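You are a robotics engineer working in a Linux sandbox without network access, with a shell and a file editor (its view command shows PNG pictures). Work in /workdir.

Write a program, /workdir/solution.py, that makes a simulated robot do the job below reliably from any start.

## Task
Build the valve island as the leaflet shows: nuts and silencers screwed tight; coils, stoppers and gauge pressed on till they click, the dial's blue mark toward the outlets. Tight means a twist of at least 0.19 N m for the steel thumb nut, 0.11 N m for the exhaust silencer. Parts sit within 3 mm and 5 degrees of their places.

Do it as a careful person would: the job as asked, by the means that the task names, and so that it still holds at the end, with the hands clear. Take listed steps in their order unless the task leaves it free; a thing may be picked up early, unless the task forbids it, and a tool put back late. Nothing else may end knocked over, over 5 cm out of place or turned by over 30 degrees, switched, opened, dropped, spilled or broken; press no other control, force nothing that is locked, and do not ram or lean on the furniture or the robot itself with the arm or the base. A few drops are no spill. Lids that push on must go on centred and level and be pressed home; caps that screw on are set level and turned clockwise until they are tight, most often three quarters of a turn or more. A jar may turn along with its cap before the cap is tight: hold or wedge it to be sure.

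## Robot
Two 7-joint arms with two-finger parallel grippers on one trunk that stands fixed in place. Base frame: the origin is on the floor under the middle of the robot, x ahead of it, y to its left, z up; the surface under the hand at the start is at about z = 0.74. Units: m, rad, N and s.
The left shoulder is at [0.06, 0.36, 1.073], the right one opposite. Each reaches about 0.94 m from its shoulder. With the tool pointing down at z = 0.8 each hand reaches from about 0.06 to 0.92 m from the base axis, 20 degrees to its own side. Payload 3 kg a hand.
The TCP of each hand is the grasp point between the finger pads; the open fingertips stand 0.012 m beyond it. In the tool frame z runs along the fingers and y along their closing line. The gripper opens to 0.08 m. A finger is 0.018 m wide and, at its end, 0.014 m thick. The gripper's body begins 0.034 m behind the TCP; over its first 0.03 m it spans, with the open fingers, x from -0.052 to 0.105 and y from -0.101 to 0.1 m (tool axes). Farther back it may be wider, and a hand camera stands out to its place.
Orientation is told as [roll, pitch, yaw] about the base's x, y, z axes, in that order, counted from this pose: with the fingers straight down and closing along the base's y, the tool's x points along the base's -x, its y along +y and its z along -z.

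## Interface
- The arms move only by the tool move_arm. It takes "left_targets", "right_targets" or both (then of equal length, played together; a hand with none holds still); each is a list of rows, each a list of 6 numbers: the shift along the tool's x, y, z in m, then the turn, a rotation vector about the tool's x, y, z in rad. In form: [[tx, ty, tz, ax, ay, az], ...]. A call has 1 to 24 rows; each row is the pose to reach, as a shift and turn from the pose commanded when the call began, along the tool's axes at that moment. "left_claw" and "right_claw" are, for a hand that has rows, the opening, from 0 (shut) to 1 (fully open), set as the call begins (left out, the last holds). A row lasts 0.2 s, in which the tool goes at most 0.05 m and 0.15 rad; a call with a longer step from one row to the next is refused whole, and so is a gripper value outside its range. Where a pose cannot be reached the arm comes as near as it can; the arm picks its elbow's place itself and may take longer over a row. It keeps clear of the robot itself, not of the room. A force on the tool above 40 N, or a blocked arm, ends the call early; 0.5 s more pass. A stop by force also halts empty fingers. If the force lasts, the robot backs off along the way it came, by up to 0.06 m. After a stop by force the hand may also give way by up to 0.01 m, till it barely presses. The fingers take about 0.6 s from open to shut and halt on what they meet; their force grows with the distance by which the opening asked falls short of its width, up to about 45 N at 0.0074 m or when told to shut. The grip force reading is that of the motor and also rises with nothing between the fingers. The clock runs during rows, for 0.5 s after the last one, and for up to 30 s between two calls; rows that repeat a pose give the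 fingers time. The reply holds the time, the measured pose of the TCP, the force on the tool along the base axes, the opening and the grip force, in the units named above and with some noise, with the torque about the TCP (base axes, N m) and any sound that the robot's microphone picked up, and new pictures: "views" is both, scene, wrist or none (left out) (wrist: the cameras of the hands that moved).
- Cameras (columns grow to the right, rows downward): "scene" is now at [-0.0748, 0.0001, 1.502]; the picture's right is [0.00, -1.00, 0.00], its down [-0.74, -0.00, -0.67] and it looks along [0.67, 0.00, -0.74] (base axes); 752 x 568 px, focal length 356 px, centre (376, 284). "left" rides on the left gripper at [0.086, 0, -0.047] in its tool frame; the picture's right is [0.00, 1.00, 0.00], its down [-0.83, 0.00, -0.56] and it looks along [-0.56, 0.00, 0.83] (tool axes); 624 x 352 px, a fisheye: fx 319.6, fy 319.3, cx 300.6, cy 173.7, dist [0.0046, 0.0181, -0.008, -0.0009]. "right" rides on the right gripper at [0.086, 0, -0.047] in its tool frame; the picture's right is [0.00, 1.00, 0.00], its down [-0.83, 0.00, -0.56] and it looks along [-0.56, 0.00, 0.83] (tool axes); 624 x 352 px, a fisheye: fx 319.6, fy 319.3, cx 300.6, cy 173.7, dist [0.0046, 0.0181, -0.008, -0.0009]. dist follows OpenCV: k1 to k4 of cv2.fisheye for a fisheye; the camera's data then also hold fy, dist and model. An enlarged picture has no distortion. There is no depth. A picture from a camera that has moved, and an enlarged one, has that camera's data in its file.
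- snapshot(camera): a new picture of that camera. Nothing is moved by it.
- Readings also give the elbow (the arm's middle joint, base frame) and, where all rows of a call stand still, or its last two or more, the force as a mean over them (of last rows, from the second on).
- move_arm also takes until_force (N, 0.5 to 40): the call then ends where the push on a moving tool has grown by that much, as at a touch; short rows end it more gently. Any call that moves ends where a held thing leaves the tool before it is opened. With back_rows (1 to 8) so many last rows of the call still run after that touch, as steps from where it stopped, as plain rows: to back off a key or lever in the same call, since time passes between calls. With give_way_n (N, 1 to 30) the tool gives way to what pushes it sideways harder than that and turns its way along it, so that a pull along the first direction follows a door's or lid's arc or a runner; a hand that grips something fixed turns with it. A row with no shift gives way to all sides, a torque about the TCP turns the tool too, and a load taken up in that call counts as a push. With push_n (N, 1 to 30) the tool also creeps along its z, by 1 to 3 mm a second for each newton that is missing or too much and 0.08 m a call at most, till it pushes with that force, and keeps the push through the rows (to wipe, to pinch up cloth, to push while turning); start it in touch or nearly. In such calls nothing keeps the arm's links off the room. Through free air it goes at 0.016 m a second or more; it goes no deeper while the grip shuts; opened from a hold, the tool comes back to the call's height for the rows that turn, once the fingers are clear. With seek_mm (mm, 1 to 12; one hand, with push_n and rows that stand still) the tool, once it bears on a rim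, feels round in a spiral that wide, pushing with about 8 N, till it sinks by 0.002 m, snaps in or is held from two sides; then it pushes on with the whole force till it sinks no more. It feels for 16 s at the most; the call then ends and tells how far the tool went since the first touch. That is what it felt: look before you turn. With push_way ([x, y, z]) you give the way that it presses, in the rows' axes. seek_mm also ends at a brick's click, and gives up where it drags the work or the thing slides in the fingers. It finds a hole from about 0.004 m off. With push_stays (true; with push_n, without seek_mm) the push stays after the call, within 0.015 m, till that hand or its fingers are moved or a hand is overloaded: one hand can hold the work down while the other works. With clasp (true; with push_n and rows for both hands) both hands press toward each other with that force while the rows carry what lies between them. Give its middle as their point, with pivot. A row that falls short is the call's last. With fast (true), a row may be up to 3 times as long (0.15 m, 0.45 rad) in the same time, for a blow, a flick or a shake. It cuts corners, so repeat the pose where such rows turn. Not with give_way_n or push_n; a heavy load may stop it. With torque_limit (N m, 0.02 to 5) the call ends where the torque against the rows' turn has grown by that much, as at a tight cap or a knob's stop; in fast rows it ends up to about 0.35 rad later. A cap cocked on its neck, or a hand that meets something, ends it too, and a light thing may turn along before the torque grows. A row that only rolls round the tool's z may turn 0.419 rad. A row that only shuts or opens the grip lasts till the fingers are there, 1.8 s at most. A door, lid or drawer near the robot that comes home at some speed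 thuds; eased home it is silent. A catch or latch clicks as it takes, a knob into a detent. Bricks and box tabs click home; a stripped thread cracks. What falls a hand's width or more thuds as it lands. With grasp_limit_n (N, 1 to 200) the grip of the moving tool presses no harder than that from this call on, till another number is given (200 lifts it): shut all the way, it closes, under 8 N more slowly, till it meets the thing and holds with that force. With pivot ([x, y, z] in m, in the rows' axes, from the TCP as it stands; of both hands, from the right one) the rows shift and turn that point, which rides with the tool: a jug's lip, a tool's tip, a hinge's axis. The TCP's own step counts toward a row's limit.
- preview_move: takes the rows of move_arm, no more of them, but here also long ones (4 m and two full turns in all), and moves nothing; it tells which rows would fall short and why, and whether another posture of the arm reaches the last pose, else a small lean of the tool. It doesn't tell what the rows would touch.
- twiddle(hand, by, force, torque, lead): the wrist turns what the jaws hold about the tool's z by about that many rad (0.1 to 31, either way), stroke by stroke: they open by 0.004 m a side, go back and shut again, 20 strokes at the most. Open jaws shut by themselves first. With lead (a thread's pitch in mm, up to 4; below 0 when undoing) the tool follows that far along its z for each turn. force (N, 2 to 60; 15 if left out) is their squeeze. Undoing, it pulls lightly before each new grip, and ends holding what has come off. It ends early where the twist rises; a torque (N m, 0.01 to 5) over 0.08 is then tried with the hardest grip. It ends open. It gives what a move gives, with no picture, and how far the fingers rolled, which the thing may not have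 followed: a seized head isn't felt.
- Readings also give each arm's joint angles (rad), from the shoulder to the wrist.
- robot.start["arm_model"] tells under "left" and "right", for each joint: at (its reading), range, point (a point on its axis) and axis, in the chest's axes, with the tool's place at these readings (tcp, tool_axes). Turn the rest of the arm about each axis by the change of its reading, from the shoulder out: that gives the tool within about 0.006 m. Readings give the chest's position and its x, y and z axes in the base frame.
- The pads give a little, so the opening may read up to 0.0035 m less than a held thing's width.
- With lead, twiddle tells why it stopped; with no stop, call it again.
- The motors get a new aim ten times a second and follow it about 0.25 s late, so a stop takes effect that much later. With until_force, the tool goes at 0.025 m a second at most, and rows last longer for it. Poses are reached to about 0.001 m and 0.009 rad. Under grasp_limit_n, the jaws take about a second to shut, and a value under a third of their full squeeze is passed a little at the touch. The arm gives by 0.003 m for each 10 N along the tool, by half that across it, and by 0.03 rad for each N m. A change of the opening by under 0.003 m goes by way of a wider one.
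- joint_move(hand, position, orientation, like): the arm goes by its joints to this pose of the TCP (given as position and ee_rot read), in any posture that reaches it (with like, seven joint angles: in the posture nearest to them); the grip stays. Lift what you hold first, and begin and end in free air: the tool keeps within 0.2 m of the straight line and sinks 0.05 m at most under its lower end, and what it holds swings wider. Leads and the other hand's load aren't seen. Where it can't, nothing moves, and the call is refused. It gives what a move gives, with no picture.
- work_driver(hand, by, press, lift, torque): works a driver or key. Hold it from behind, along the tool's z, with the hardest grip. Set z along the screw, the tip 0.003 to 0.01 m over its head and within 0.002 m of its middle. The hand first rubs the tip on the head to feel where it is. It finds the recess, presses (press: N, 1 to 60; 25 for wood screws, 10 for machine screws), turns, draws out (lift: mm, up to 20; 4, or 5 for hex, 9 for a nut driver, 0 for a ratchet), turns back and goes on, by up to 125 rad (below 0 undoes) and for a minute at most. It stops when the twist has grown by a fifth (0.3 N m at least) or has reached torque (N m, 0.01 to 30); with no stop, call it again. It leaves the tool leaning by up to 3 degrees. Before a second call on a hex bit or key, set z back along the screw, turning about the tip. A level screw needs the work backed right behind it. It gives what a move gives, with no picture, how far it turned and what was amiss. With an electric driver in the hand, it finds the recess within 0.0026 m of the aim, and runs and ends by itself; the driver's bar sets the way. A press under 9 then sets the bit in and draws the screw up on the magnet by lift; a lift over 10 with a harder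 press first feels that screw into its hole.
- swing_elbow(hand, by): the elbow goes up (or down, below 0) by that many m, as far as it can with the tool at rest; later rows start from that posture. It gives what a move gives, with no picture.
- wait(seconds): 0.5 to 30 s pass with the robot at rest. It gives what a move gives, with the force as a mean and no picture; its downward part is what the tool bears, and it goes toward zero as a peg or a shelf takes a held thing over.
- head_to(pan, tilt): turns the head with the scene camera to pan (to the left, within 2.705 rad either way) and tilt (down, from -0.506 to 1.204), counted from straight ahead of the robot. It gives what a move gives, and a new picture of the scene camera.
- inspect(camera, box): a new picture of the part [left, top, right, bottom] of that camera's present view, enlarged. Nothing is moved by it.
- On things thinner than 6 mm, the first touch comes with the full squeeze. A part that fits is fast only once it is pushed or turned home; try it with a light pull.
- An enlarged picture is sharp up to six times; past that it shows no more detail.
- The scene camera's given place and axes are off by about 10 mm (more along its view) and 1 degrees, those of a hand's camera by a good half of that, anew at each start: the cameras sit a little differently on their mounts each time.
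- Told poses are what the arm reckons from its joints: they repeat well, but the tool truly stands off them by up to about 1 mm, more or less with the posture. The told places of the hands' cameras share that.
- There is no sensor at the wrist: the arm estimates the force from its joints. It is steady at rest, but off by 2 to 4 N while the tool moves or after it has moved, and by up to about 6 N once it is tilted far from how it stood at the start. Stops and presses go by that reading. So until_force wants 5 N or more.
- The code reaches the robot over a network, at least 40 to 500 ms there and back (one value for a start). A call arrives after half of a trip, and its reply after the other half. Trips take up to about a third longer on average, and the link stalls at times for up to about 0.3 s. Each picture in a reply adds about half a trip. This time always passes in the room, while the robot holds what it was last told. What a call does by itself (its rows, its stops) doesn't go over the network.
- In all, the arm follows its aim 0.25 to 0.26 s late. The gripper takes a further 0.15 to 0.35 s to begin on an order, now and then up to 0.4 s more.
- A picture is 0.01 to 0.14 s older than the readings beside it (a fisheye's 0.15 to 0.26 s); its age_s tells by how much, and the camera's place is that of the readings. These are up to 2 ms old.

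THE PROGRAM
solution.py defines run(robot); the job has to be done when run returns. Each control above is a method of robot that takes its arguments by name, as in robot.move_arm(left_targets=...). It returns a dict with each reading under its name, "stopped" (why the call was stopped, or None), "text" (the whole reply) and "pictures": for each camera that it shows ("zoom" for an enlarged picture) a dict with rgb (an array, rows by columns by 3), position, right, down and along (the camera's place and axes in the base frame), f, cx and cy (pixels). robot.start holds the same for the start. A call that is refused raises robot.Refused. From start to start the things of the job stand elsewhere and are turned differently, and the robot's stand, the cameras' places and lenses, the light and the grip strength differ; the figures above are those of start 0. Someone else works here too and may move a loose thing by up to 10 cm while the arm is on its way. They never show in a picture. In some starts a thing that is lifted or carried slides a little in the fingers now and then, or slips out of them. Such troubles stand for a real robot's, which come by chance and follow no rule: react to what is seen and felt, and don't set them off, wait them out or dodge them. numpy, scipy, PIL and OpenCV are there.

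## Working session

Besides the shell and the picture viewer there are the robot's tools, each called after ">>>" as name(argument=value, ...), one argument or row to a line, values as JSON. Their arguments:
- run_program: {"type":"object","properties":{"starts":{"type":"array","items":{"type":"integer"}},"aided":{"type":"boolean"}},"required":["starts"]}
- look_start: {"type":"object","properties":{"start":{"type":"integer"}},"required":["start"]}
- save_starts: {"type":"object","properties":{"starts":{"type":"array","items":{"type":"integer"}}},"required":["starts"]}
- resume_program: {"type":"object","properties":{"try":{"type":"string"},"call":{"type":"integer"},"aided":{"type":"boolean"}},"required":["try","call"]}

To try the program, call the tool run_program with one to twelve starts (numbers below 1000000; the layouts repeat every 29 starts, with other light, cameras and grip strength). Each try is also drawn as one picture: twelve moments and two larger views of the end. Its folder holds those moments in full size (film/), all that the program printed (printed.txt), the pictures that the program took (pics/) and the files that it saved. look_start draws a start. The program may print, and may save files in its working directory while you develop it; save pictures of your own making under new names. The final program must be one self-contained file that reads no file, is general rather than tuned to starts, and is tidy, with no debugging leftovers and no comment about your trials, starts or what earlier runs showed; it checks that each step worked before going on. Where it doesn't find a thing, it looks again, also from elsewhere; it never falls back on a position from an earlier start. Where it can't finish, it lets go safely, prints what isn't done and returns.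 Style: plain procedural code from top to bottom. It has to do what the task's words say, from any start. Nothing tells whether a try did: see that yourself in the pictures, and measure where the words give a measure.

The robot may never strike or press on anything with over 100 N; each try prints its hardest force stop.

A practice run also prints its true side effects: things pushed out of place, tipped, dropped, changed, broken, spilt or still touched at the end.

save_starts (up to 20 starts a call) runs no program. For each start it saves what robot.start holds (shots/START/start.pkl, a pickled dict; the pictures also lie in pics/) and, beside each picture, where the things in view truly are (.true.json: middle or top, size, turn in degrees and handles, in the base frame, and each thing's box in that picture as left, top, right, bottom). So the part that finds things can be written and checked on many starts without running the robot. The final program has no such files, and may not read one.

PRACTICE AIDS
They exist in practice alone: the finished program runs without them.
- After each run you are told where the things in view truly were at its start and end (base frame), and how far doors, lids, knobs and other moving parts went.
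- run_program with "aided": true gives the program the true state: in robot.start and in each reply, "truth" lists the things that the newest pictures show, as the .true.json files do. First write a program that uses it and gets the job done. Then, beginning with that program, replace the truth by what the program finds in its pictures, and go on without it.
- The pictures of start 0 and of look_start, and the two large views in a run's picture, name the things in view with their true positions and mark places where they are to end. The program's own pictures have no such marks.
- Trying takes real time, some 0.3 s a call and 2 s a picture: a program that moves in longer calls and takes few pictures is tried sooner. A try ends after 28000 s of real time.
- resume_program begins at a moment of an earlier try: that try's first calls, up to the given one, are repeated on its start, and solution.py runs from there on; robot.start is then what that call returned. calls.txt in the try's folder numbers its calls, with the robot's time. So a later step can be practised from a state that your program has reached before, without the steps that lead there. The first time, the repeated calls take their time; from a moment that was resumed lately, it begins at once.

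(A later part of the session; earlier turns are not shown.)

```bash
cd /workdir; cat src/g_act.py src/h_job.py
```

```text
# ---------------------------------------------------------------- handling

PITCH = 1.25 * MM
TWISTS = {"nut": (0.45, 0.3, 0.25) + (0.2,) * 7, "silencer": (0.2, 0.2) + (0.15,) * 6}


def approach(part, plan, seat):
    """Look at a part from close by, plan with what is seen, and bring the hand before it. Gives the plan."""
    views = []
    for _ in range(5):
        if not views or views[-1].camera != plan.hand:
            distance = 0.3 if part.kind == "bar" else 0.2
            views = [look_down_on(plan.hand, middle_of(part), distance, 0.55 * distance, plan.joints)]
        else:
            travel(plan.hand, backed_off(part.pose @ plan.grip), plan.joints, plan.width + WIDE)
            views = [views[0], photograph(plan.hand, middle_of(part), min(shape(part.kind).radius + 0.025, 0.08))]
        before, spot = part.pose, middle_of(part)
        if len(views) == 1 and length(spot - middle_of(S.manifold)) < 0.2:
            place_manifold(views[0])
        if not locate(part, views):
            S.mirages.append((spot, part.kind))
            raise Trouble(f"the {part.kind} is not where it was seen before")
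        change = untwist(inverse(before @ plan.grip) @ part.pose @ plan.grip)
        log("change", change / MM_DEG)  # DEV
        if len(views) == 1:
            review(views[0], part)
        elif length(change[:3]) < 3 * MM and length(change[3:]) < 6 * DEG:
            return plan
        plan = plan_move(part, seat, plan.hand)
    raise Trouble(f"the pictures of the {part.kind} do not agree")


def close_on(hand, part, grip, width):
    """Move the open hand onto a part and shut it."""
    goal = part.pose @ grip
    glide(hand, goal @ shift(z=-0.028))
    if touch(hand, goal, 10):
        raise Trouble(f"the {hand} hand met something on its way to the {part.kind}")
    set_fingers(hand, 0, force=200)
    log("shut", part.kind, S.width[hand])  # DEV
    if not -4 * MM < S.width[hand] - width < 5 * MM:
        raise Trouble(f"the fingers shut to {S.width[hand] / MM:.0f} mm on the {part.kind}")


def grasp(part, plan):
    """Take hold of a part; the pads centre and square it."""
    hand = plan.hand
    close_on(hand, part, plan.grip, plan.width)
    slip = untwist(inverse(S.tool[hand]) @ part.pose @ plan.grip) * [1, 0, 1, 0, 1, 0]
    S.held[hand] = SimpleNamespace(part=part, pose=twist(slip) @ inverse(plan.grip), width=S.width[hand])


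def lift(hand):
    """Raise the held part till it would clear anything that stands on the table."""
    part = S.held[hand].part
    lowest = moved(part.pose, shape(part.kind).hull)[:, 2].min()
    if lowest < TABLE + 0.1:
        glide(hand, shift(z=max(TABLE + 0.06 - lowest, 0.03)) @ S.aim[hand], speed=0.015)


def check_hold(hand, view):
    """See how the part sits in the fingers. Tells whether the view shows that."""
    held, tool = S.held[hand], S.tool[hand]
    part = held.part
    maps = [clues(view, [part])]
    found = refine(part, [view], (0.7, 0.4, 0.4, 0.1, 0.4, 0.1), (1.5, 1), axes=tool)
    crowd = tool @ twist(S.random.normal(size=(3000, 6)) * [4, 0, 5, 0, 12, 0] * MM_DEG) @ held.pose
    guess = climb(part.kind, crowd, np.zeros(6), [view], maps, rounds=1).pose
    for start in (part.pose, guess):
        slid = Thing(part.kind, start)
        better = refine(slid, [view], (3, 0.3, 3, 0.1, 8, 0.1), (3, 2, 1), axes=tool, without=[part])
        log("  slid?", round(found, 2), round(better, 2), untwist(inverse(tool) @ slid.pose @ inverse(held.pose)) / MM_DEG)  # DEV
        if better > found + 0.12:
            part.pose, found = slid.pose, better
    if part.kind == "gauge":
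        part.pose = part.pose @ turn(z=mark_angle(part, [view]) or 0)
    log("hold", round(found, 2), round(share_of(part, [view], maps), 2), untwist(inverse(tool) @ part.pose @ inverse(held.pose)) / MM_DEG)  # DEV
    held.pose = inverse(tool) @ part.pose
    return found > 0.3 or share_of(part, [view], maps) > 0.3


def carry_over(hand, target, joints):
    """Bring the held part over a target pose, and take a picture of both."""
    travel(hand, hovering(target @ inverse(S.held[hand].pose)), joints)
    return photograph(hand, target[:3, 3] + 0.035 * UP, 0.085)


def check_room(hand, target):
    """Make sure that the hand, as it now holds the part, has room where it is to put it."""
    held = S.held[hand]
    chart(without=[held.part])
    if not clearance((target @ inverse(held.pose))[None], hand_points(S.width[hand] + NARROW / 2, S.width[hand]))[0]:
        raise Trouble(f"as the {held.part.kind} sits in the fingers, the hand has no room to put it down")


def let_go(hand, slack):
    """Open the fingers a little and draw the hand back."""
    S.held[hand] = None
    set_fingers(hand, S.width[hand] + slack + MM, rows=3)
    if follow(hand, backed_off(S.aim[hand])[None], 0.02)["stopped"]:
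        raise Trouble(f"the {hand} hand was stopped as it drew back")


def set_down(hand, plan):
    """Stand or lay the held part on the planned spot."""
    held = S.held[hand]
    check_hold(hand, carry_over(hand, plan.spot, plan.end_joints))
    check_room(hand, plan.spot)
    goal = plan.spot @ inverse(held.pose)
    glide(hand, shift(z=10 * MM) @ goal, speed=0.02)
    if not touch(hand, shift(z=-10 * MM) @ goal, 5):
        raise Trouble(f"the {held.part.kind} met no ground where it was to be set down")
    let_go(hand, WIDE)


def push_away(part, plan):
    """Push a part along the ground with the shut fingertips."""
    hand, start = plan.hand, part.pose @ plan.grip
    set_fingers(hand, 0, force=15)
    glide(hand, start, speed=0.005)
    touch(hand, frame(plan.push) @ start, 7)
    follow(hand, frame(-4 * MM * unit(plan.push)) @ S.aim[hand] @ shift(z=[0, -STANDOFF]), 0.02)
    part.pose = shift(*(S.tool[hand][:2, 3] - backed_off(start)[:2, 3])) @ part.pose


def off_seat(part, seat):
    """How far a part is from its seat: sideways, upward, in tilt and in the turn that matters for it."""
    off = inverse(S.manifold.pose @ seat) @ part.pose
    spin = {"valve": heading(off), "gauge": heading(off), "bar": wrapped(2 * heading(off)) / 2}.get(part.kind, 0)
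    return SimpleNamespace(aside=length(off[:2, 3]), height=off[2, 3], tilt=tilt(off), spin=abs(spin))


def in_seat(part, seat, play):
    """Whether a part stands straight in its seat, no more than this play above where it comes to rest."""
    off = off_seat(part, seat)
    return off.aside < 2 * MM and off.height < PARTS[part.kind].rest * MM + play and max(off.tilt, off.spin) < 4 * DEG


def line_up(hand, plan):
    """Bring the held part just over its seat."""
    held = S.held[hand]
    lift(hand)
    view = carry_over(hand, S.manifold.pose @ plan.seat, plan.end_joints)
    if not place_manifold(view):
        raise Trouble("the manifold is not where it was seen before")
    if not check_hold(hand, view):
        raise Trouble(f"the picture does not show how the {held.part.kind} sits in the fingers")
    check_room(hand, S.manifold.pose @ plan.seat)
    if held.part.kind in SCREWS and tilt(held.pose @ DOWN) > 4 * DEG:
        raise Trouble(f"the {held.part.kind} sits askew in the fingers")
    for over, speed in ((14, 0.02), (4, 0.005)):
        height = (PARTS[held.part.kind].entry + over) * MM
        glide(hand, S.manifold.pose @ plan.seat @ shift(z=height) @ inverse(held.pose), speed)


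def push_home(hand, seat):
    """Press the held part down into its seat. Tells whether it is home: a clip must click, or else stand a pull."""
    part = S.held[hand].part
    rest = PARTS[part.kind].rest * MM
    S.heard.clear()

    def gap():
        log("  at", untwist(inverse(S.manifold.pose @ seat) @ part.pose) / MM_DEG, S.heard)  # DEV
        return off_seat(part, seat).height - rest

    touch(hand, shift(z=-gap() - 5 * MM) @ S.aim[hand], 6)
    if gap() > 2 * MM:
        touch(hand, shift(z=-gap() - 6 * MM) @ S.aim[hand], 10)
    if gap() > 2.5 * MM:
        play(hand, np.tile(S.aim[hand], (2, 1, 1)), push_n=12, push_way=(-S.aim[hand][2, :3]).tolist(), seek_mm=4)
    if gap() > 3.2 * MM or part.kind not in CLIPS:
        return gap() < 3.2 * MM
    touch(hand, shift(z=-8 * MM) @ S.aim[hand], 8 if clicked() else 18)
    return clicked() or gap() < 2 * MM and touch(hand, shift(z=5 * MM) @ S.aim[hand], 5) and not S.heard


def clicked():
    return any("snap" in sound or "click" in sound for sound in S.heard)


def find_in_seat(part, seat, views):
    """Fit a part to views of its seat, trying each height at which it may stand. Tells whether it is there."""
    expected, maps, best = off_seat(part, seat).height, [clues(view, [part]) for view in views], None
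    for height in [expected] + list(np.arange(0, 9, 2) * MM):
        trial = Thing(part.kind, S.manifold.pose @ seat @ shift(z=height))
        edges = refine(trial, views, (0.5, 0.5, 1.5, 0.4, 0.4, 1), (2, 1.2, 1), without=[part])
        worth = edges + max(share_of(trial, views, maps), 0) / 2 - 8 * abs(off_seat(trial, seat).height - expected)
        if best is None or worth > best:
            part.pose, best = trial.pose, worth
        if best > 0.8:
            break
    if part.kind == "gauge":
        part.pose = part.pose @ turn(z=mark_angle(part, views) or 0)
    log("seated", part.kind, round(best, 2), round(expected / MM, 1), untwist(inverse(S.manifold.pose @ seat) @ part.pose) / MM_DEG)  # DEV
    return best > 0.5 and in_seat(part, seat, 2 * MM)


def check_seated(hand, part, seat):
    """Look at a part that was let go in its seat, in doubt from other sides too, and count it as fitted."""
    height = off_seat(part, seat).height
    part.seat, part.pose = None, S.manifold.pose @ seat @ shift(z=height)
    for attempt in range(3):
        view = look_aslant(hand, middle_of(part)) if attempt else photograph(hand, middle_of(part), 0.08)
        place_manifold(view)
        part.pose = S.manifold.pose @ seat @ shift(z=height)
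        if find_in_seat(part, seat, [view]):
            part.seat = seat @ shift(z=off_seat(part, seat).height * (part.kind in SCREWS))
            return follow_manifold()
    raise Trouble(f"the pictures do not show the {part.kind} in its seat")


def roll_range(hand, part, centre):
    """How far the hand, with open fingers, can roll back and on about a screw."""
    chart(without=[part])
    rolls = np.arange(-48, 49) * 0.1
    wrist = S.joints[hand][6] + rolls * wrist_sense(hand)
    low, high = joint_room(hand)
    margin = clearance(shift(z=-MM) @ centre @ turn(z=rolls), hand_points(S.width[hand] + NARROW + MM, S.width[hand]))
    blocked = rolls[(margin < 2) | (wrist < low[6] + 0.2) | (wrist > high[6] - 0.2) | (abs(rolls) > 4.75)]
    return blocked[blocked < 0].max() + 0.1, blocked[blocked > 0].min() - 0.1


def wrist_sense(hand):
    """1 if the last joint counts as the tool rolls about its z, else -1."""
    return np.sign(S.arm_model[hand].axis[6] @ S.arm_model[hand].tool_axes[2])


def roll(hand, centre, start, end, step, **options):
    """Roll the tool about its axis. Gives the angle that it has reached and whether the twist stopped it."""
    end = np.clip(end, start - 19 * step, start + 19 * step)
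    angles = np.linspace(start, end, int(abs(end - start) / step) + 2)
    waiting, wrist = [start] * (2 if "opening" in options else 0), S.joints[hand][6]
    stop = play(hand, centre @ turn(z=np.r_[waiting, angles]), **options)["stopped"] or ""
    if stop and "torque" not in stop:
        raise Trouble(f"the {hand} hand was stopped in a turn ({stop})")
    roughly = start + (S.joints[hand][6] - wrist) * wrist_sense(hand)
    return roughly + heading(inverse(centre @ turn(z=roughly)) @ S.aim[hand]), bool(stop)


def turn_screw(hand, part, seat, angle, twists=()):
    """Turn a gripped screw clockwise in strokes. Tells whether it has twice stood a twist.

    It is run down by the angle with a light grip, which slips once it is seated. Then the hardest grip
    tries the twists, each from a new hold, as a twist only counts from where a stroke begins.
    """
    centre, opening, now = S.aim[hand], S.width[hand] + NARROW + MM, 0.0
    first, last = roll_range(hand, part, shift(z=-off_seat(part, seat).height) @ centre)
    log("rolls", first, last, angle)  # DEV
    if last - first < 0.5:
        return False
    while angle > 0.1:
        if last - now < 0.35:
            now, _ = roll(hand, centre, now, first, 0.41, opening=opening)
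        set_fingers(hand, 0, force=15)
        stroke = min(last - now, angle, 7)
        centre = centre @ shift(z=PITCH * stroke / (2 * np.pi))
        now, _ = roll(hand, centre, now, now + stroke, 0.41)
        angle -= stroke
    stood = 0
    for torque in twists:
        now, _ = roll(hand, centre, now, np.clip(now - 0.4, first, max(first, last - 1.2)), 0.41, opening=opening)
        set_fingers(hand, 0, force=200)
        start = now  # DEV
        now, stopped = roll(hand, centre, now, min(last, now + 1.1), 0.06, torque_limit=torque)
        log("stroke", torque, round(now - start, 2), stopped, round(S.width[hand] / MM, 1))  # DEV
        stood += stopped
        if stood == 2:
            return True
    return False
# ---------------------------------------------------------------- the job

def begin(robot):
    """Set up the state from the start readings."""
    start = robot.start
    vars(S).clear()
    S.robot, S.chest, S.random = robot, np.array(start["chest position"]), np.random.default_rng(0)
    S.arm_model = {hand: SimpleNamespace(**{key: np.array(value) for key, value in start["arm_model"][hand].items()})
                   for hand in HANDS}
    for model in S.arm_model.values():
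        model.axis, model.tool_axes = unit(model.axis), Rotation.from_matrix(model.tool_axes).as_matrix()
    S.tool, S.joints, S.width, S.held, S.heard, S.mirages = {}, {}, {}, dict.fromkeys(HANDS), [], []
    S.doubted = None
    note(start)
    S.aim = dict(S.tool)
    S.lens, S.mount, S.white = {}, {}, {}
    for camera, picture in start["pictures"].items():
        view = as_view(camera, picture)
        pose = inverse(S.tool[camera]) @ view.told if camera in HANDS else view.told
        S.lens[camera] = SimpleNamespace(pose=pose, f=view.f, centre=view.centre,
                                         size=np.array(view.rgb.shape[1::-1]))
        S.mount[camera] = np.zeros(6)
    S.manifold, S.leaflet, S.mats = Thing("manifold"), Thing("leaflet"), [Thing("left mat"), Thing("right mat")]
    S.parts = [Thing(kind) for kind, _ in SEATS]
    S.things = [S.manifold, S.leaflet] + S.mats + S.parts
    chart()


def choose(kind, seat):
    """The part to take next for a seat, and a plan: one that lies on the manifold, the easiest, or one in the way."""
    if all(part.pose is None for part in loose(kind)):
        survey(head_views())
        sweep([kind], len(loose(kind)) - 1)
    parts = [part for part in loose(kind) if part.pose is not None]
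    if not parts:
        raise Trouble(f"no picture shows a loose {kind}")
    parts = [part for part in parts if on_manifold(part)] or parts
    for planner in (plan_fitting, plan_staging, plan_push):
        options = [(part, plan) for part in parts if (plan := planner(part, seat))]
        if options:
            return min(options, key=lambda option: option[1].cost)
        if planner is plan_staging:
            gaps = {other: length(middle_of(other) - middle_of(parts[0])) for other in loose() if other.pose is not None}
            for other in sorted(gaps, key=gaps.get):
                if other.kind != kind and gaps[other] < 0.1 and (plan := plan_staging(other, None)):
                    return other, plan
    raise Trouble(f"no hand finds room to take a {kind}")


def take(part, plan, seat):
    """Grasp a part; if it cannot go straight to the seat, get it to a better place. Gives the plan as carried out."""
    plan = approach(part, plan, seat)
    log("plan", part.kind, plan.hand, "fit" if plan.seat is not None else "stage" if plan.push is None else "push", round(plan.cost, 2), middle_of(part), untwist(DOWN @ plan.grip) / MM_DEG)  # DEV
    if plan.push is not None:
        push_away(part, plan)
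        return plan
    grasp(part, plan)
    if plan.spot is not None:
        lift(plan.hand)
        set_down(plan.hand, plan)
    return plan


def make_way():
    """Move the parts that the growing island would shut in while there is still room."""
    for part in loose():
        near = part.pose is not None and length(middle_of(part) - middle_of(S.manifold)) < 0.25
        if near and shut_in(part) and (plan := plan_staging(part, None)):
            take(part, plan, None)


def install(kind, seat):
    """Bring a part to its seat, by way of free spots if need be."""
    for _ in range(8):
        part, plan = choose(kind, seat)
        plan = take(part, plan, seat if part.kind == kind else None)
        if plan.seat is not None:
            break
    else:
        raise Trouble(f"no {kind} can be taken so that it fits")
    S.doubted = kind
    for attempt in range(3):
        if attempt or not in_seat(part, seat, 4 * MM):
            line_up(plan.hand, plan)
        if push_home(plan.hand, seat):
            break
    else:
        raise Trouble(f"the {kind} does not go into its seat")
    S.held[plan.hand] = None
    if kind in SCREWS:
        turn_screw(plan.hand, part, seat, 2 * np.pi)
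        part.pose = shift(z=-PITCH) @ part.pose
    let_go(plan.hand, NARROW)
    check_seated(plan.hand, part, seat)
    return part


def screw_down(part, seat, gap):
    """Turn a screw that stands in its seat till only the gap is left under it, or with no gap till it is tight."""
    for _ in range(5):
        plan = plan_turning(part, seat)
        hand = plan.hand
        travel(hand, backed_off(part.pose @ plan.grip), plan.joints, plan.width + NARROW)
        check_seated(hand, part, seat)
        way = off_seat(part, seat).height - gap
        if gap and way < 0.5 * MM:
            return
        travel(hand, backed_off(part.pose @ plan.grip), plan.joints, plan.width + NARROW)
        close_on(hand, part, plan.grip, plan.width)
        if gap:
            turn_screw(hand, part, seat, 2 * np.pi * way / PITCH)
        tight = not gap and turn_screw(hand, part, seat, 2.3 * np.pi * way / PITCH + 1, TWISTS[part.kind])
        part.pose = S.manifold.pose @ seat @ shift(z=gap)
        let_go(hand, NARROW)
        check_seated(hand, part, seat)
        way = off_seat(part, seat).height - gap
        if gap and way < 0.5 * MM or tight and way < 2.2 * MM:
            return
    raise Trouble(f"the {part.kind} does not come tight")


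def fit(kind, seat, gap):
    """One step of the job."""
    part = occupant(seat) or install(kind, seat)
    if kind in SCREWS:
        S.doubted = kind
        screw_down(part, seat, gap)
    S.doubted = None


def free_hands():
    """Put down what a hand still holds, and draw both hands back."""
    for hand in HANDS:
        held = S.held[hand]
        if held:
            lift(hand)
            plan = plan_spot(held.part, None, hand, inverse(held.pose)[None], np.array([held.width]), np.zeros(1),
                             S.joints[hand][None])
            if plan is None:
                raise Trouble(f"there is no spot to put down the {held.part.kind}")
            set_down(hand, plan)
        elif S.tool[hand][2, 3] < TABLE + 0.11:
            let_go(hand, NARROW)
    for hand in HANDS:
        park(hand)


def persist(step, *arguments):
    """Do a step; after a trouble free the hands, look at the bench again and try anew. Tells whether it worked."""
    for attempt in range(8):
        try:
            if attempt and step is not free_hands:
                free_hands()
                if step is not survey_bench:
                    survey_again()
            step(*arguments)
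            return True
        except (Trouble, S.robot.Refused) as trouble:
            print(f"Trouble: {trouble}.")
            log("TROUBLE", trouble)  # DEV
    return False


def steps():
    """The leaflet's steps. One nut alone would tip the bar, so the first stops short till the second is tight."""
    nuts = [seat for kind, seat in SEATS if kind == "nut"]
    nut_steps = [("nut", nuts[0], 0.6 * MM), ("nut", nuts[1], 0), ("nut", nuts[0], 0), ("nut", nuts[1], 0)]
    others = [(kind, seat, 0) for kind, seat in SEATS if kind != "nut"]
    return others[:5] + nut_steps + others[5:]


def run(robot):
    begin(robot)
    left = steps()
    if persist(survey_bench):
        persist(make_way)
        while left and persist(fit, *left[0]):
            left.pop(0)
    persist(free_hands)
    print("Not done: " + ", ".join(kind for kind, _, _ in left) if left else "The valve island is built.")
```

```bash
cd /workdir; cat t37.py vw.py lg.py build.py; cat dev/hooks.py
```

```text
from vw import *
import sys,re
verbose()
def rel(run,pairs,kind):
    for ns in pairs:
        vs=[getv(run,n) for n in ns]
        part=min([p for p in loose(kind) if p.pose is not None],key=lambda p:length(middle_of(p)-vs[-1].target))
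        print(run,ns,locate(part,vs), None if part.pose is None else (middle_of(part).round(4)*1000,round(tilt(part.pose)/DEG)))
if __name__=='__main__':
    rel('016_start16',[(49,),(49,50),(53,),(63,),(63,64),(74,75),(85,),(95,),(116,117)],'nut')
    rel('015_start19',[(41,),(41,42)],'nut')
    rel('016_start7',[(64,),(64,65),(70,),(74,75)],'silencer')
    rel('015_start0',[(87,88),(101,102)],'gauge')
import sys,glob,pickle
from lib import *
import lib
from mont import mont
np.set_printoptions(precision=2,suppress=True,linewidth=200)
def rundir(r): return sorted(glob.glob(f'/workdir/runs/{r}*'))[0] if not r.startswith('/') else r
def restore(st):
    new={id(t):Thing(**vars(t)) for t in st['things']}
    vars(S).clear(); vars(S).update(st)
    S.things=[new[id(t)] for t in st['things']]; S.manifold,S.leaflet,*rest=S.things; S.mats,S.parts=rest[:2],rest[2:]
    for h in S.held.values():
        if h: h.part=new[id(h.part)]
    S.random=np.random.default_rng(1); S.doubted=None
def getv(r,n,state=True):
    st,d=pickle.load(open(f'{rundir(r)}/vw/{n}.pkl','rb'))
    if state: restore(st)
    v=SimpleNamespace(**d); v.rgb=cv2.imdecode(v.png,1); v.maps={}; v.light=cv2.GaussianBlur((v.rgb/np.float32(255))**2.2,(0,0),0.7)
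    return v
def overlay(view,things=None,col=(255,0,255),img=None):
    im=(view.rgb if img is None else img).copy()
    for t in (things if things is not None else [S.manifold]+S.parts):
        if t.pose is None: continue
        for u,v in visible_edges(view,t,t.pose).pixels.round().astype(int): im[v:v+2,u:u+2]=col
    return im
def verbose(): lib.log=lambda *w: print(' '.join(str(x) for x in w).replace('np.float32','').replace('np.float64',''))
if __name__=='__main__':
    r=sys.argv[1]; idx=eval(sys.argv[2]); cols=int(sys.argv[3]) if len(sys.argv)>3 else 3; size=int(sys.argv[4]) if len(sys.argv)>4 else 480
    ims=[]
    for n in idx:
        v=getv(r,n); ims.append(overlay(v) if len(sys.argv)<6 else v.rgb)
    mont(ims,'/workdir/v/m.png',cols,size,list(idx))
import sys,re,glob
# python3 lg.py RUN from_step to_step [regex to keep] [width]
r=sorted(glob.glob('/workdir/runs/'+sys.argv[1]))[0]; a,b=int(sys.argv[2]),int(sys.argv[3]); keep=sys.argv[4] if len(sys.argv)>4 else '.'; W=int(sys.argv[5]) if len(sys.argv)>5 else 140
step=-1
for l in open(r+'/log.txt'):
    m=re.search(r'===== (\d+)',l)
    if m: step=int(m.group(1))
    l=re.sub(r'"\w+ joints allow[^"]*",? ?','',l); l=re.sub(r' \d+s r\d+ c\d+\]',']',l) if not m else l
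    l=re.sub(r'stopped in row \d+ \(\w+ hand\): the |on the tool changed by as much as was asked|grew by the amount asked[^\']*|move_arm','',l); l=re.sub(r' +',' ',l).strip()
    if l.endswith('> []'): continue
    if a<=step<=b and (m or re.search(keep,l)): print(l[:W])
import sys,glob
txt='\n\n'.join(open(f).read().rstrip('\n')+'\n' for f in sorted(glob.glob('/workdir/src/*.py')))
open('/workdir/lib.py','w').write(txt)
if len(sys.argv)==1: txt=''.join(l for l in txt.splitlines(True) if '# DEV' not in l)
for f in sys.argv[1:]: txt+='\n\n'+open('/workdir/dev/'+f+'.py').read()
open('/workdir/solution.py','w').write(txt)
compile(txt,'solution.py','exec')
# ======== development hooks
import pickle as _pk, time as _time, os as _os, traceback as _tb
np.set_printoptions(precision=2, suppress=True, linewidth=250)
_D = SimpleNamespace(calls=0, views=0, clock=0, t0=_time.time(), truth=None)
def log(*words):
    words = [np.round(w, 4).tolist() if isinstance(w, np.ndarray) and abs(w).max() < 1.2 and w.size == 3 else w for w in words]
    with open('log.txt', 'a') as f:
        print(f'[{_D.calls} v{_D.views} {_D.clock:.0f}s r{_time.time()-_D.t0:.0f} c{_time.process_time():.0f}]', ' '.join(str(w) for w in words).replace('np.float32', '').replace('np.float64', ''), file=f)
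class _Robot:
    def __init__(s, robot): s._r = robot; s.start = robot.start; s.Refused = robot.Refused
    def __getattr__(s, name):
        f = getattr(s._r, name)
        def call(**k):
            _D.calls += 1
            r = f(**k)
            _D.clock = r.get('clock', _D.clock); _D.truth = r.get('truth', _D.truth)
            odd = [l[:230].replace("; the commanded pose now lies on the row's line, as far along as the tool got", '') for l in r['text'].split('\n') if name != 'inspect' and 'joints allow' not in l and not l.startswith(('stops so far', 'clock', 'left_', 'right_', 'chest', 'head pan'))]
            if 'torque_limit' in k or 'until_force' in k or 'push_n' in k:
                h = 'left' if 'left_targets' in k else 'right'; odd.append((r[h + '_contact_force'], r[h + '_torque'][2], r[h + '_grasp_force']))
            if r['stopped'] and 'as much as was asked' not in r['stopped'] and 'torque' not in r['stopped']: odd.append((r['left_joint angles'], r['right_joint angles']))
            if odd or name == 'joint_move': log('   >', name, odd)
            return r
        return call
def _state():
    return {k: v for k, v in vars(S).items() if k not in ('robot', 'heights', 'widened', 'roomy', 'last', 'finds')}
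def _save(obj, path):
    import io
    class P(_pk.Pickler):
        def reducer_override(s, o):
            if isinstance(o, Thing): return (SimpleNamespace, (), dict(vars(o)))
            return NotImplemented
    with open(path, 'wb') as f: P(f).dump(obj)
def _restore(st):
    new = {id(t): Thing(**vars(t)) for t in st['things']}
    vars(S).clear(); vars(S).update(st)
    S.things = [new[id(t)] for t in st['things']]; S.manifold, S.leaflet, *rest = S.things; S.mats, S.parts = rest[:2], rest[2:]
    for h in S.held.values():
        if h: h.part = new[id(h.part)]
_photograph = photograph
def photograph(camera, target, radius):
    v = _photograph(camera, target, radius)
    _os.makedirs('vw', exist_ok=True)
    d = {k: x for k, x in vars(v).items() if k not in ('light', 'maps', 'rgb')}
    d.update(png=cv2.imencode('.png', v.rgb)[1], target=np.array(target), truth=_D.truth)
    _save((_state(), d), f'vw/{_D.views}.pkl'); _D.views += 1
    return v
_persist = persist
def persist(step, *a):
    if step is fit:
        _D.left -= 1; S.step = getattr(S, 'step', -1) + 1
        _save(_state(), f'state_{_D.calls}.pkl'); log('=====', S.step, a[0], a[1][:3, 3] / MM)
        if _D.left < 0: return False
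    return _persist(step, *a)
_run = run
def run(robot):
    robot = _Robot(robot); _D.left = globals().get('_LIMIT', 99)
    try:
        if _os.path.exists('/workdir/dev/resume.txt') and robot.start.get('clock', 0) > 1:
            path, count = open('/workdir/dev/resume.txt').read().split(); _D.left = int(count)
            _restore(_pk.load(open(path, 'rb'))); S.robot = robot; chart(); _D.calls = int(path.split('_')[-1][:-4])
            left = steps()[S.step:]; S.step -= 1
            while left and persist(fit, *left[0]): left.pop(0)
            persist(free_hands)
        else:
            _run(robot)
    except Exception:
        log(_tb.format_exc()); print(_tb.format_exc()[-600:])
    import resource; log('END', resource.getrusage(0).ru_maxrss // 1000, 'MB')
```

```bash
cd /workdir; cat src/d_arm.py
```

```text
# ---------------------------------------------------------------- arm kinematics

PARKED = {"left": shift(0.36, 0.52, 1.06) @ DOWN, "right": shift(0.37, -0.43, 1.06) @ DOWN}


def other_hand(hand):
    return HANDS[hand == "left"]


def arm_frames(hand, joints):
    """Tool poses, joint axes and joint places for joint angles (n, 7)."""
    model = S.arm_model[hand]
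    rotation = np.tile(np.eye(3), (len(joints), 1, 1))
    offset = np.tile(S.chest, (len(joints), 1))
    axes, places = [], []
    for axis, point, angle in zip(model.axis, model.point, (joints - model.at).T):
        axes.append(rotation @ axis)
        places.append(rotation @ point + offset)
        cross = np.cross(np.eye(3), axis)
        angle = angle[:, None, None]
        rotation = rotation @ (np.eye(3) + np.sin(angle) * cross + (1 - np.cos(angle)) * (cross @ cross))
        offset = places[-1] - rotation @ point
    tool = frame(rotation @ model.tcp + offset, rotation @ model.tool_axes.T)
    return tool, np.stack(axes, 1), np.stack(places, 1)


def joint_room(hand):
    """Usable joint ranges: short of the stops and of the fully stretched elbow."""
    low, high = S.arm_model[hand].range.T + np.array([[0.1], [-0.1]])
    low[3] = 0.53
    return low, high


def tool_misses(hand, joints, goals):
    """How each joint would move the tool, and how far that is from its goal; a radian counts as 0.3 m."""
    tool, axes, places = arm_frames(hand, joints)
    jacobian = np.concatenate([np.cross(axes, tool[:, None, :3, 3] - places), 0.3 * axes], 2)
    return jacobian, np.c_[goals[:, :3, 3] - tool[:, :3, 3], 0.3 * untwist(goals @ inverse(tool))[:, 3:]]


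def least_motion(jacobian, error):
    square = np.swapaxes(jacobian, 1, 2) @ jacobian + 1e-4 * np.eye(6)
    return (jacobian @ np.linalg.solve(square, error[..., None]))[..., 0]


def solve_from(hand, goals, joints):
    """Damped least-squares inverse kinematics from given first guesses."""
    low, high = joint_room(hand)
    joints = np.clip(joints, low, high)
    busy = np.arange(len(goals))
    reached = np.zeros(len(goals), bool)
    for step in range(45):
        now = joints[busy]
        jacobian, error = tool_misses(hand, now, goals[busy])
        reached[busy] = length(error) < 0.4 * MM
        relax = np.maximum(low + 0.35 - now, 0) - np.maximum(now - high + 0.35, 0)
        relax[:, 2] -= 0.15 * now[:, 2]
        relax *= step < 15
        error -= (relax[:, None] @ jacobian)[:, 0]
        change = least_motion(jacobian * np.where((now <= low) | (now >= high), 0.3, 1)[..., None], error) + relax
        change *= np.minimum(1, 0.5 / np.maximum(abs(change).max(1), 1e-9))[:, None]
        go_on = ~reached[busy] | (step < 12)
        joints[busy[go_on]] = np.clip(now + change, low, high)[go_on]
        busy = busy[go_on]
        if not len(busy):
            break
    return joints, reached


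def led_joints(hand, way):
    """The joints along a way of tool poses. Led by its tool, an arm moves its joints as little as it can."""
    joints = [S.joints[hand][None]]
    for pose in np.repeat(way, 2, 0):
        joints.append(joints[-1] + least_motion(*tool_misses(hand, joints[-1], pose[None])))
    return np.vstack(joints)


def posture_cost(hand, joints):
    """Near zero for an easy posture; grows near the stops, with a swung elbow and with a twisted forearm."""
    low, high = joint_room(hand)
    near_stop = np.maximum(0, 0.4 - np.minimum(joints - low, high - joints)) / 0.4
    twisted = 0.1 * joints[:, 4] ** 2 + 4 * np.maximum(abs(joints[:, 4]) - 1.6, 0)
    return (near_stop ** 2).sum(1) + 0.5 * joints[:, 2] ** 2 + twisted


def wrist_cost(hand, joints):
    """Grows where the last joint has little room left for turning a screw."""
    low, high = joint_room(hand)
    return 3 * np.maximum(1.2 - np.minimum(joints[..., 6] - low[6], high[6] - joints[..., 6]), 0)


def postures(hand, goals):
    """Joint angles for each goal and their cost, which is infinite out of reach."""
    model = S.arm_model[hand]
    best, cost = np.tile(model.at, (len(goals), 1)), np.full(len(goals), np.inf)
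    away = goals[:, :3, 3] - shoulder(hand)
    wrist = length(away - 0.207 * goals[:, :3, 2])
    guess = np.tile([0, 0.5, 0, 1.7, 0, 0.9, 0], (len(goals), 1))
    guess[:, 0] = np.arctan2(away[:, 1], away[:, 0]) * model.axis[0, 2]
    tool, axes, _ = arm_frames(hand, guess)
    roll = (untwist(goals @ inverse(tool))[:, 3:] * axes[:, 6]).sum(1)
    middle = model.range[6].mean()
    roll = wrapped(roll - middle)
    for swing, other_way in ((0, 0), (0, 1), (0.9, 0), (-0.9, 0)):
        todo = np.flatnonzero((cost > 1) & (wrist < 0.81) & ((abs(roll) > 2.2) | (not other_way)))
        if not len(todo):
            continue
        guess[:, 6] = middle + roll - other_way * 2 * np.pi * np.sign(roll)
        guess[:, 2], guess[:, 4] = swing, -swing
        joints, reached = solve_from(hand, goals[todo], guess[todo])
        new = np.where(reached & arm_is_clear(hand, joints), posture_cost(hand, joints), np.inf)
        better = new < cost[todo]
        best[todo[better]], cost[todo[better]] = joints[better], new[better]
    return best, cost


# ---------------------------------------------------------------- keeping clear

MAP_CORNER = np.array([0.1, -1.0])
MAP_SIZE = (1200, 2000)
MARGINS = (1, 2, 4, 7, 12)


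def map_cell(points):
    """Flat index of the 1 mm map cell under each point."""
    row = np.clip(((points[..., 0] - MAP_CORNER[0]) / MM).astype(int), 0, MAP_SIZE[0] - 1)
    column = np.clip(((points[..., 1] - MAP_CORNER[1]) / MM).astype(int), 0, MAP_SIZE[1] - 1)
    return row * MAP_SIZE[1] + column


def height_map(things):
    heights = np.full(MAP_SIZE, TABLE, np.float32)
    for thing in things:
        if thing.pose is not None:
            points = moved(thing.pose, shape(thing.kind).skin)
            np.maximum.at(heights.reshape(-1), map_cell(points), points[:, 2].astype(np.float32))
    return cv2.morphologyEx(heights, cv2.MORPH_CLOSE, np.ones((3, 3), np.uint8))


def bench_middle():
    return (S.mats[0].pose[:2, 3] + S.mats[1].pose[:2, 3]) / 2


def shoulder(hand):
    return S.chest + S.arm_model[hand].point[0]


def chart(without=()):
    """Make the height map of the bench, and copies of it widened by each margin."""
    heights = height_map([t for t in S.things if t not in without])
    if S.leaflet.pose is not None:
        back, right = ((bench_middle() + WALLS - MAP_CORNER) / MM).astype(int)
        heights[back:], heights[:, :max(right, 0)] = 2.0, 2.0
    S.heights = heights.reshape(-1)
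    S.widened = [cv2.dilate(heights, cv2.getStructuringElement(cv2.MORPH_ELLIPSE, (2 * m + 1,) * 2)).reshape(-1)
                 for m in MARGINS]
    S.roomy = cv2.dilate(heights, np.ones((41, 41), np.uint8)).reshape(-1)


def box_points(x, y, z, spacing):
    """Points on the faces, edges and corners of a box given in millimetres."""
    axes = [np.linspace(a, b, max(2, int(np.ceil((b - a) / spacing)) + 1)) for a, b in (x, y, z)]
    points = np.stack(grid(*axes), 1)
    outer = ((points == points.min(0)) | (points == points.max(0))).any(1)
    return points[outer] * MM


def hand_points(opening, closing):
    """Outline of the hand, with all that the fingers sweep between two openings."""
    outer, inner = opening / 2 / MM, closing / 2 / MM
    finger = np.vstack([box_points((-9, 9), (inner, outer + 15), (-9, 11.5), 6),
                        box_points((-10, 10), (outer + 12, outer + 21), (-18, -17), 7),
                        box_points((-11, 11), (outer + 12, outer + 27), (-27, -25), 7)])
    return np.vstack([finger, finger * [1, -1, 1]] + [box_points(*box) for box in HAND_BODY])


def clearance(poses, points):
    """The widest margin (mm) that points carried by each pose keep sideways; 0 if none."""
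    margin = np.zeros(len(poses))
    for first in range(0, len(poses), 200):
        world = moved(poses[first:first + 200].astype(np.float32), points.astype(np.float32))
        cell = map_cell(world)
        for width, heights in zip(MARGINS, S.widened):
            margin[first:first + 200][(world[..., 2] - heights[cell]).min(1) > 0.7 * MM] = width
    return margin


def arm_is_clear(hand, joints):
    """Whether wrist, forearm and elbow stay off the bench, the things on it, the walls and the other, parked hand."""
    tool, axes, places = arm_frames(hand, joints)
    wrist, elbow = places[:, 5], places[:, 3]
    middles = np.stack([wrist + 0.06 * axes[:, 5], wrist - 0.06 * axes[:, 5], places[:, 6],
                        wrist + 0.3 * (elbow - wrist), wrist + 0.6 * (elbow - wrist),
                        elbow + 0.05 * axes[:, 3], elbow - 0.05 * axes[:, 3]], 1)
    ball = unit(np.array([d for d in zip(*grid([-1, 0, 1], [-1, 0, 1], [-1, 0])) if any(d)], float))
    points = (middles[:, :, None] + 0.06 * ball).reshape(len(joints), -1, 3)
    own = np.concatenate([middles, moved(tool, np.outer([-0.06], UP))], 1)
    parked = moved(PARKED[other_hand(hand)], np.outer([-0.04, -0.2], UP))
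    apart = length(own[:, :, None] - parked).min((1, 2)) > 0.3
    return apart & (points[..., 2] > S.roomy[map_cell(points)]).all(1)


# ---------------------------------------------------------------- moving

def note(reply):
    """Keep the readings of a reply."""
    for hand in HANDS:
        angles = Rotation.from_euler("xyz", reply[hand + "_ee_rot"]).as_matrix()
        S.tool[hand] = frame(reply[hand + "_position"], angles) @ DOWN
        S.joints[hand] = np.array(reply[hand + "_joint angles"])
        S.width[hand] = reply[hand + "_width"]
        if S.held[hand]:
            S.held[hand].part.pose = S.tool[hand] @ S.held[hand].pose
    S.heard += [line for line in reply["text"].splitlines() if line.startswith("heard")]
    return reply


def play(hand, poses, opening=None, **options):
    """One call of move_arm through these tool poses. Tracks the commanded pose, which a stop leaves on the way."""
    way = np.concatenate([S.aim[hand][None], poses])
    options[hand + "_targets"] = untwist(inverse(way[0]) @ poses).tolist()
    if opening is not None:
        options[hand + "_claw"] = float(np.clip(opening / 0.08, 0, 1))
    reply = note(S.robot.move_arm(**options))
    aim, stop = poses[-1], reply["stopped"] or ""
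    if stop:
        passed = blend(way[:-1], way[1:], np.linspace(0, 1, 41)).reshape(-1, 4, 4)
        aim = passed[np.argmin(length(untwist(inverse(passed) @ S.tool[hand]) / MM_DEG))]
    S.aim[hand] = S.tool[hand] if "push_n" in options or "measured" in stop or off_goal(hand, aim) else aim
    held = S.held[hand]
    if held and (S.width[hand] < 4 * MM or "left the tool" in stop):
        S.held[hand] = None
        raise Trouble(f"the {held.part.kind} has left the fingers")
    return reply


def trim(hand):
    """In free air, count the tool's standing error toward the commanded pose, so that later moves make up for it."""
    error = untwist(inverse(S.aim[hand]) @ S.tool[hand]).reshape(2, 3)
    gain = np.maximum(0.3, 1 - np.array([0.5 * MM, 0.3 * DEG]) / np.maximum(length(error), 1e-9))
    S.aim[hand] = S.aim[hand] @ twist((error * gain[:, None]).ravel())


def rows_along(way, speed):
    """Rows along a way of poses, shorter near the bench, and for each the index of the pose that it has passed."""
    steps = untwist(inverse(way[:-1]) @ way[1:])
    speed = np.minimum(speed, np.interp(way[1:, 2, 3] - TABLE, [0.08, 0.16], [0.018, 0.046]))
    effort = np.r_[0, np.cumsum(np.maximum(length(steps[:, :3]) / speed, length(steps[:, 3:]) / 0.14) + 1e-9)]
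    marks = np.interp(np.linspace(0, effort[-1], int(effort[-1]) + 2)[1:], effort, np.arange(len(way)))
    passed = np.minimum(marks.astype(int), len(steps) - 1)
    return way[passed] @ twist(steps[passed] * (marks - passed)[:, None]), passed


def follow(hand, way, speed=0.046, opening=None, **options):
    """Go along a way of poses and come to rest at its end."""
    while True:
        poses, passed = rows_along(np.concatenate([S.aim[hand][None], way]), speed)
        if len(poses) <= 21:
            return play(hand, np.concatenate([poses, poses[-1:]]), opening, **options)
        reply = play(hand, poses[:20], opening, **options)
        if reply["stopped"] or "out of reach" in reply["text"]:
            return reply
        way = way[passed[19]:]


def off_goal(hand, goal):
    off = untwist(inverse(goal) @ S.tool[hand])
    return length(off[:3]) > 3 * MM or length(off[3:]) > 0.03


def glide(hand, goal, speed=0.046):
    """Straight move through free air; on the way down it ends at a touch."""
    options = {"until_force": 14} if goal[2, 3] < S.aim[hand][2, 3] else {}
    for _ in range(2):
        stop = follow(hand, goal[None], speed, **options)["stopped"]
        if stop:
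            raise Trouble(f"the {hand} hand was stopped on its way ({stop})")
        if not off_goal(hand, goal):
            return trim(hand)
        log("off goal", untwist(inverse(goal) @ S.tool[hand]) / MM_DEG)  # DEV
    raise Trouble(f"the {hand} hand did not arrive")


def touch(hand, goal, force=6.0):
    """Slow straight move that ends at a touch. Tells whether it did."""
    return bool(follow(hand, goal[None], 4 * MM, until_force=force)["stopped"])


def set_fingers(hand, opening, force=None, rows=1):
    options = {} if force is None else {"grasp_limit_n": force}
    return play(hand, np.tile(S.aim[hand], (rows, 1, 1)), opening, **options)


def free_way(hand, goal, joints, opening):
    """A way for the tool and what it holds to a goal: straight for the joints, and arched as high as it must be."""
    held = S.held[hand]
    chart(without=[held.part] if held else [])
    points = hand_points(max(S.width[hand], opening or 0), S.width[hand])
    if held:
        points = np.vstack([points, moved(held.pose, shape(held.part.kind).points)])
    share = np.linspace(0, 1, 61)[1:]
    way = arm_frames(hand, S.joints[hand] + np.outer(share, joints - S.joints[hand]))[0]
    way = way @ blend(np.eye(4), inverse(way[-1]) @ goal, share)
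    inward = unit((shoulder(hand) - way[:, :3, 3]) * [1, 1, 0])
    arch = np.minimum(1, np.minimum(share, 1 - share) / 0.15)[:, None]
    best, most = way, -1
    for rise, pull in ((0, 0), (0.03, 0.01), (0.03, 0.06), (0.07, 0.03), (0.07, 0.12), (0.13, 0.1), (0.1, 0.2)):
        arched = frame(arch * (rise * UP + pull * inward)) @ way
        margins = clearance(shift(z=-10 * MM) @ arched, points)
        worth = np.sort(margins)[:12].sum()
        if worth > most:
            best, most = arched, worth
        if margins.min() >= min(MARGINS[-1], max(margins[[0, -1]].min(), 1)):
            return arched
    return best


def lead(hand, way, opening=None):
    """Lead the tool along a way through free air."""
    if stop := follow(hand, way, opening=opening)["stopped"]:
        raise Trouble(f"the {hand} hand was stopped on its way ({stop})")


def keeps_clear(hand, led):
    """Whether an arm that goes through these joints is clear, at the latest soon after it has set out."""
    clear = arm_is_clear(hand, led)
    return clear[min(np.argmax(clear), 20):].all()


def leads_well(hand, way, joints):
    """Whether the arm, led along a way, keeps clear and within its ranges, and ends in about this posture."""
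    led, (low, high) = led_joints(hand, way), S.arm_model[hand].range.T
    log("led", abs(led[-1] - joints).max().round(2), keeps_clear(hand, led), ((led > low) & (led < high)).all())  # DEV
    return abs(led[-1] - joints).max() < 0.6 and ((led > low) & (led < high)).all() and keeps_clear(hand, led)


def raised(hand, pose, joints):
    """A pose well above the bench near this one, and its joints."""
    inward = unit((shoulder(hand) - pose[:3, 3]) * [1, 1, 0])
    poses = frame(max(TABLE + 0.21 - pose[2, 3], 0) * UP + np.outer([0, 0.04, 0.08, 0.12, -0.06], inward)) @ pose
    found, reached = solve_from(hand, poses, np.tile(joints, (len(poses), 1)))
    return poses[np.argmax(reached)], found[np.argmax(reached)]


def swing(hand, goal, joints):
    """One call of joint_move. Tells whether the robot found a way."""
    angles = Rotation.from_matrix((goal @ DOWN)[:3, :3]).as_euler("xyz")
    try:
        reply = note(S.robot.joint_move(hand=hand, position=goal[:3, 3].tolist(), orientation=angles.tolist(),
                                        like=joints.tolist()))
    except S.robot.Refused:
        log("refused", S.joints[hand], joints)  # DEV
        return False
    S.aim[hand] = S.tool[hand] if off_goal(hand, goal) else goal
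    if reply["stopped"]:
        raise Trouble(f"the {hand} arm was stopped in a change of posture ({reply['stopped']})")
    return True


def change_posture(hand, goal, joints):
    """Go by the joints, high above the bench, to over the goal. Where that is refused, lead the tool part way."""
    log("posture", S.joints[hand], joints)  # DEV
    lead(hand, free_way(hand, *raised(hand, S.aim[hand], S.joints[hand]), None))
    goal, joints = raised(hand, goal, joints)
    for share in (0.25, 0.35, 0.5, 1):
        if swing(hand, goal, joints):
            return
        leg = S.joints[hand] + share * (joints - S.joints[hand])
        way = free_way(hand, *raised(hand, arm_frames(hand, leg[None])[0][0], leg), None)
        if not keeps_clear(hand, led_joints(hand, way)):
            raise Trouble(f"the {hand} arm finds no way to change its posture")
        lead(hand, way)


def travel(hand, goal, joints, opening=None):
    """Take the hand to a pose in free air: by the joints where leading the tool would swing the elbow astray."""
    if goal is not PARKED[hand]:
        park(other_hand(hand))
    way = free_way(hand, goal, joints, opening)
    if direct := leads_well(hand, way, joints):
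        lead(hand, way, opening)
    if not direct or off_goal(hand, goal) or abs(S.joints[hand] - joints).max() > 0.8:
        change_posture(hand, goal, joints)
        lead(hand, free_way(hand, goal, joints, opening), opening)
    if off_goal(hand, goal):
        raise Trouble(f"the {hand} hand did not arrive")
    trim(hand)


def park(hand):
    if off_goal(hand, PARKED[hand]):
        travel(hand, PARKED[hand], postures(hand, PARKED[hand][None])[0][0])
```

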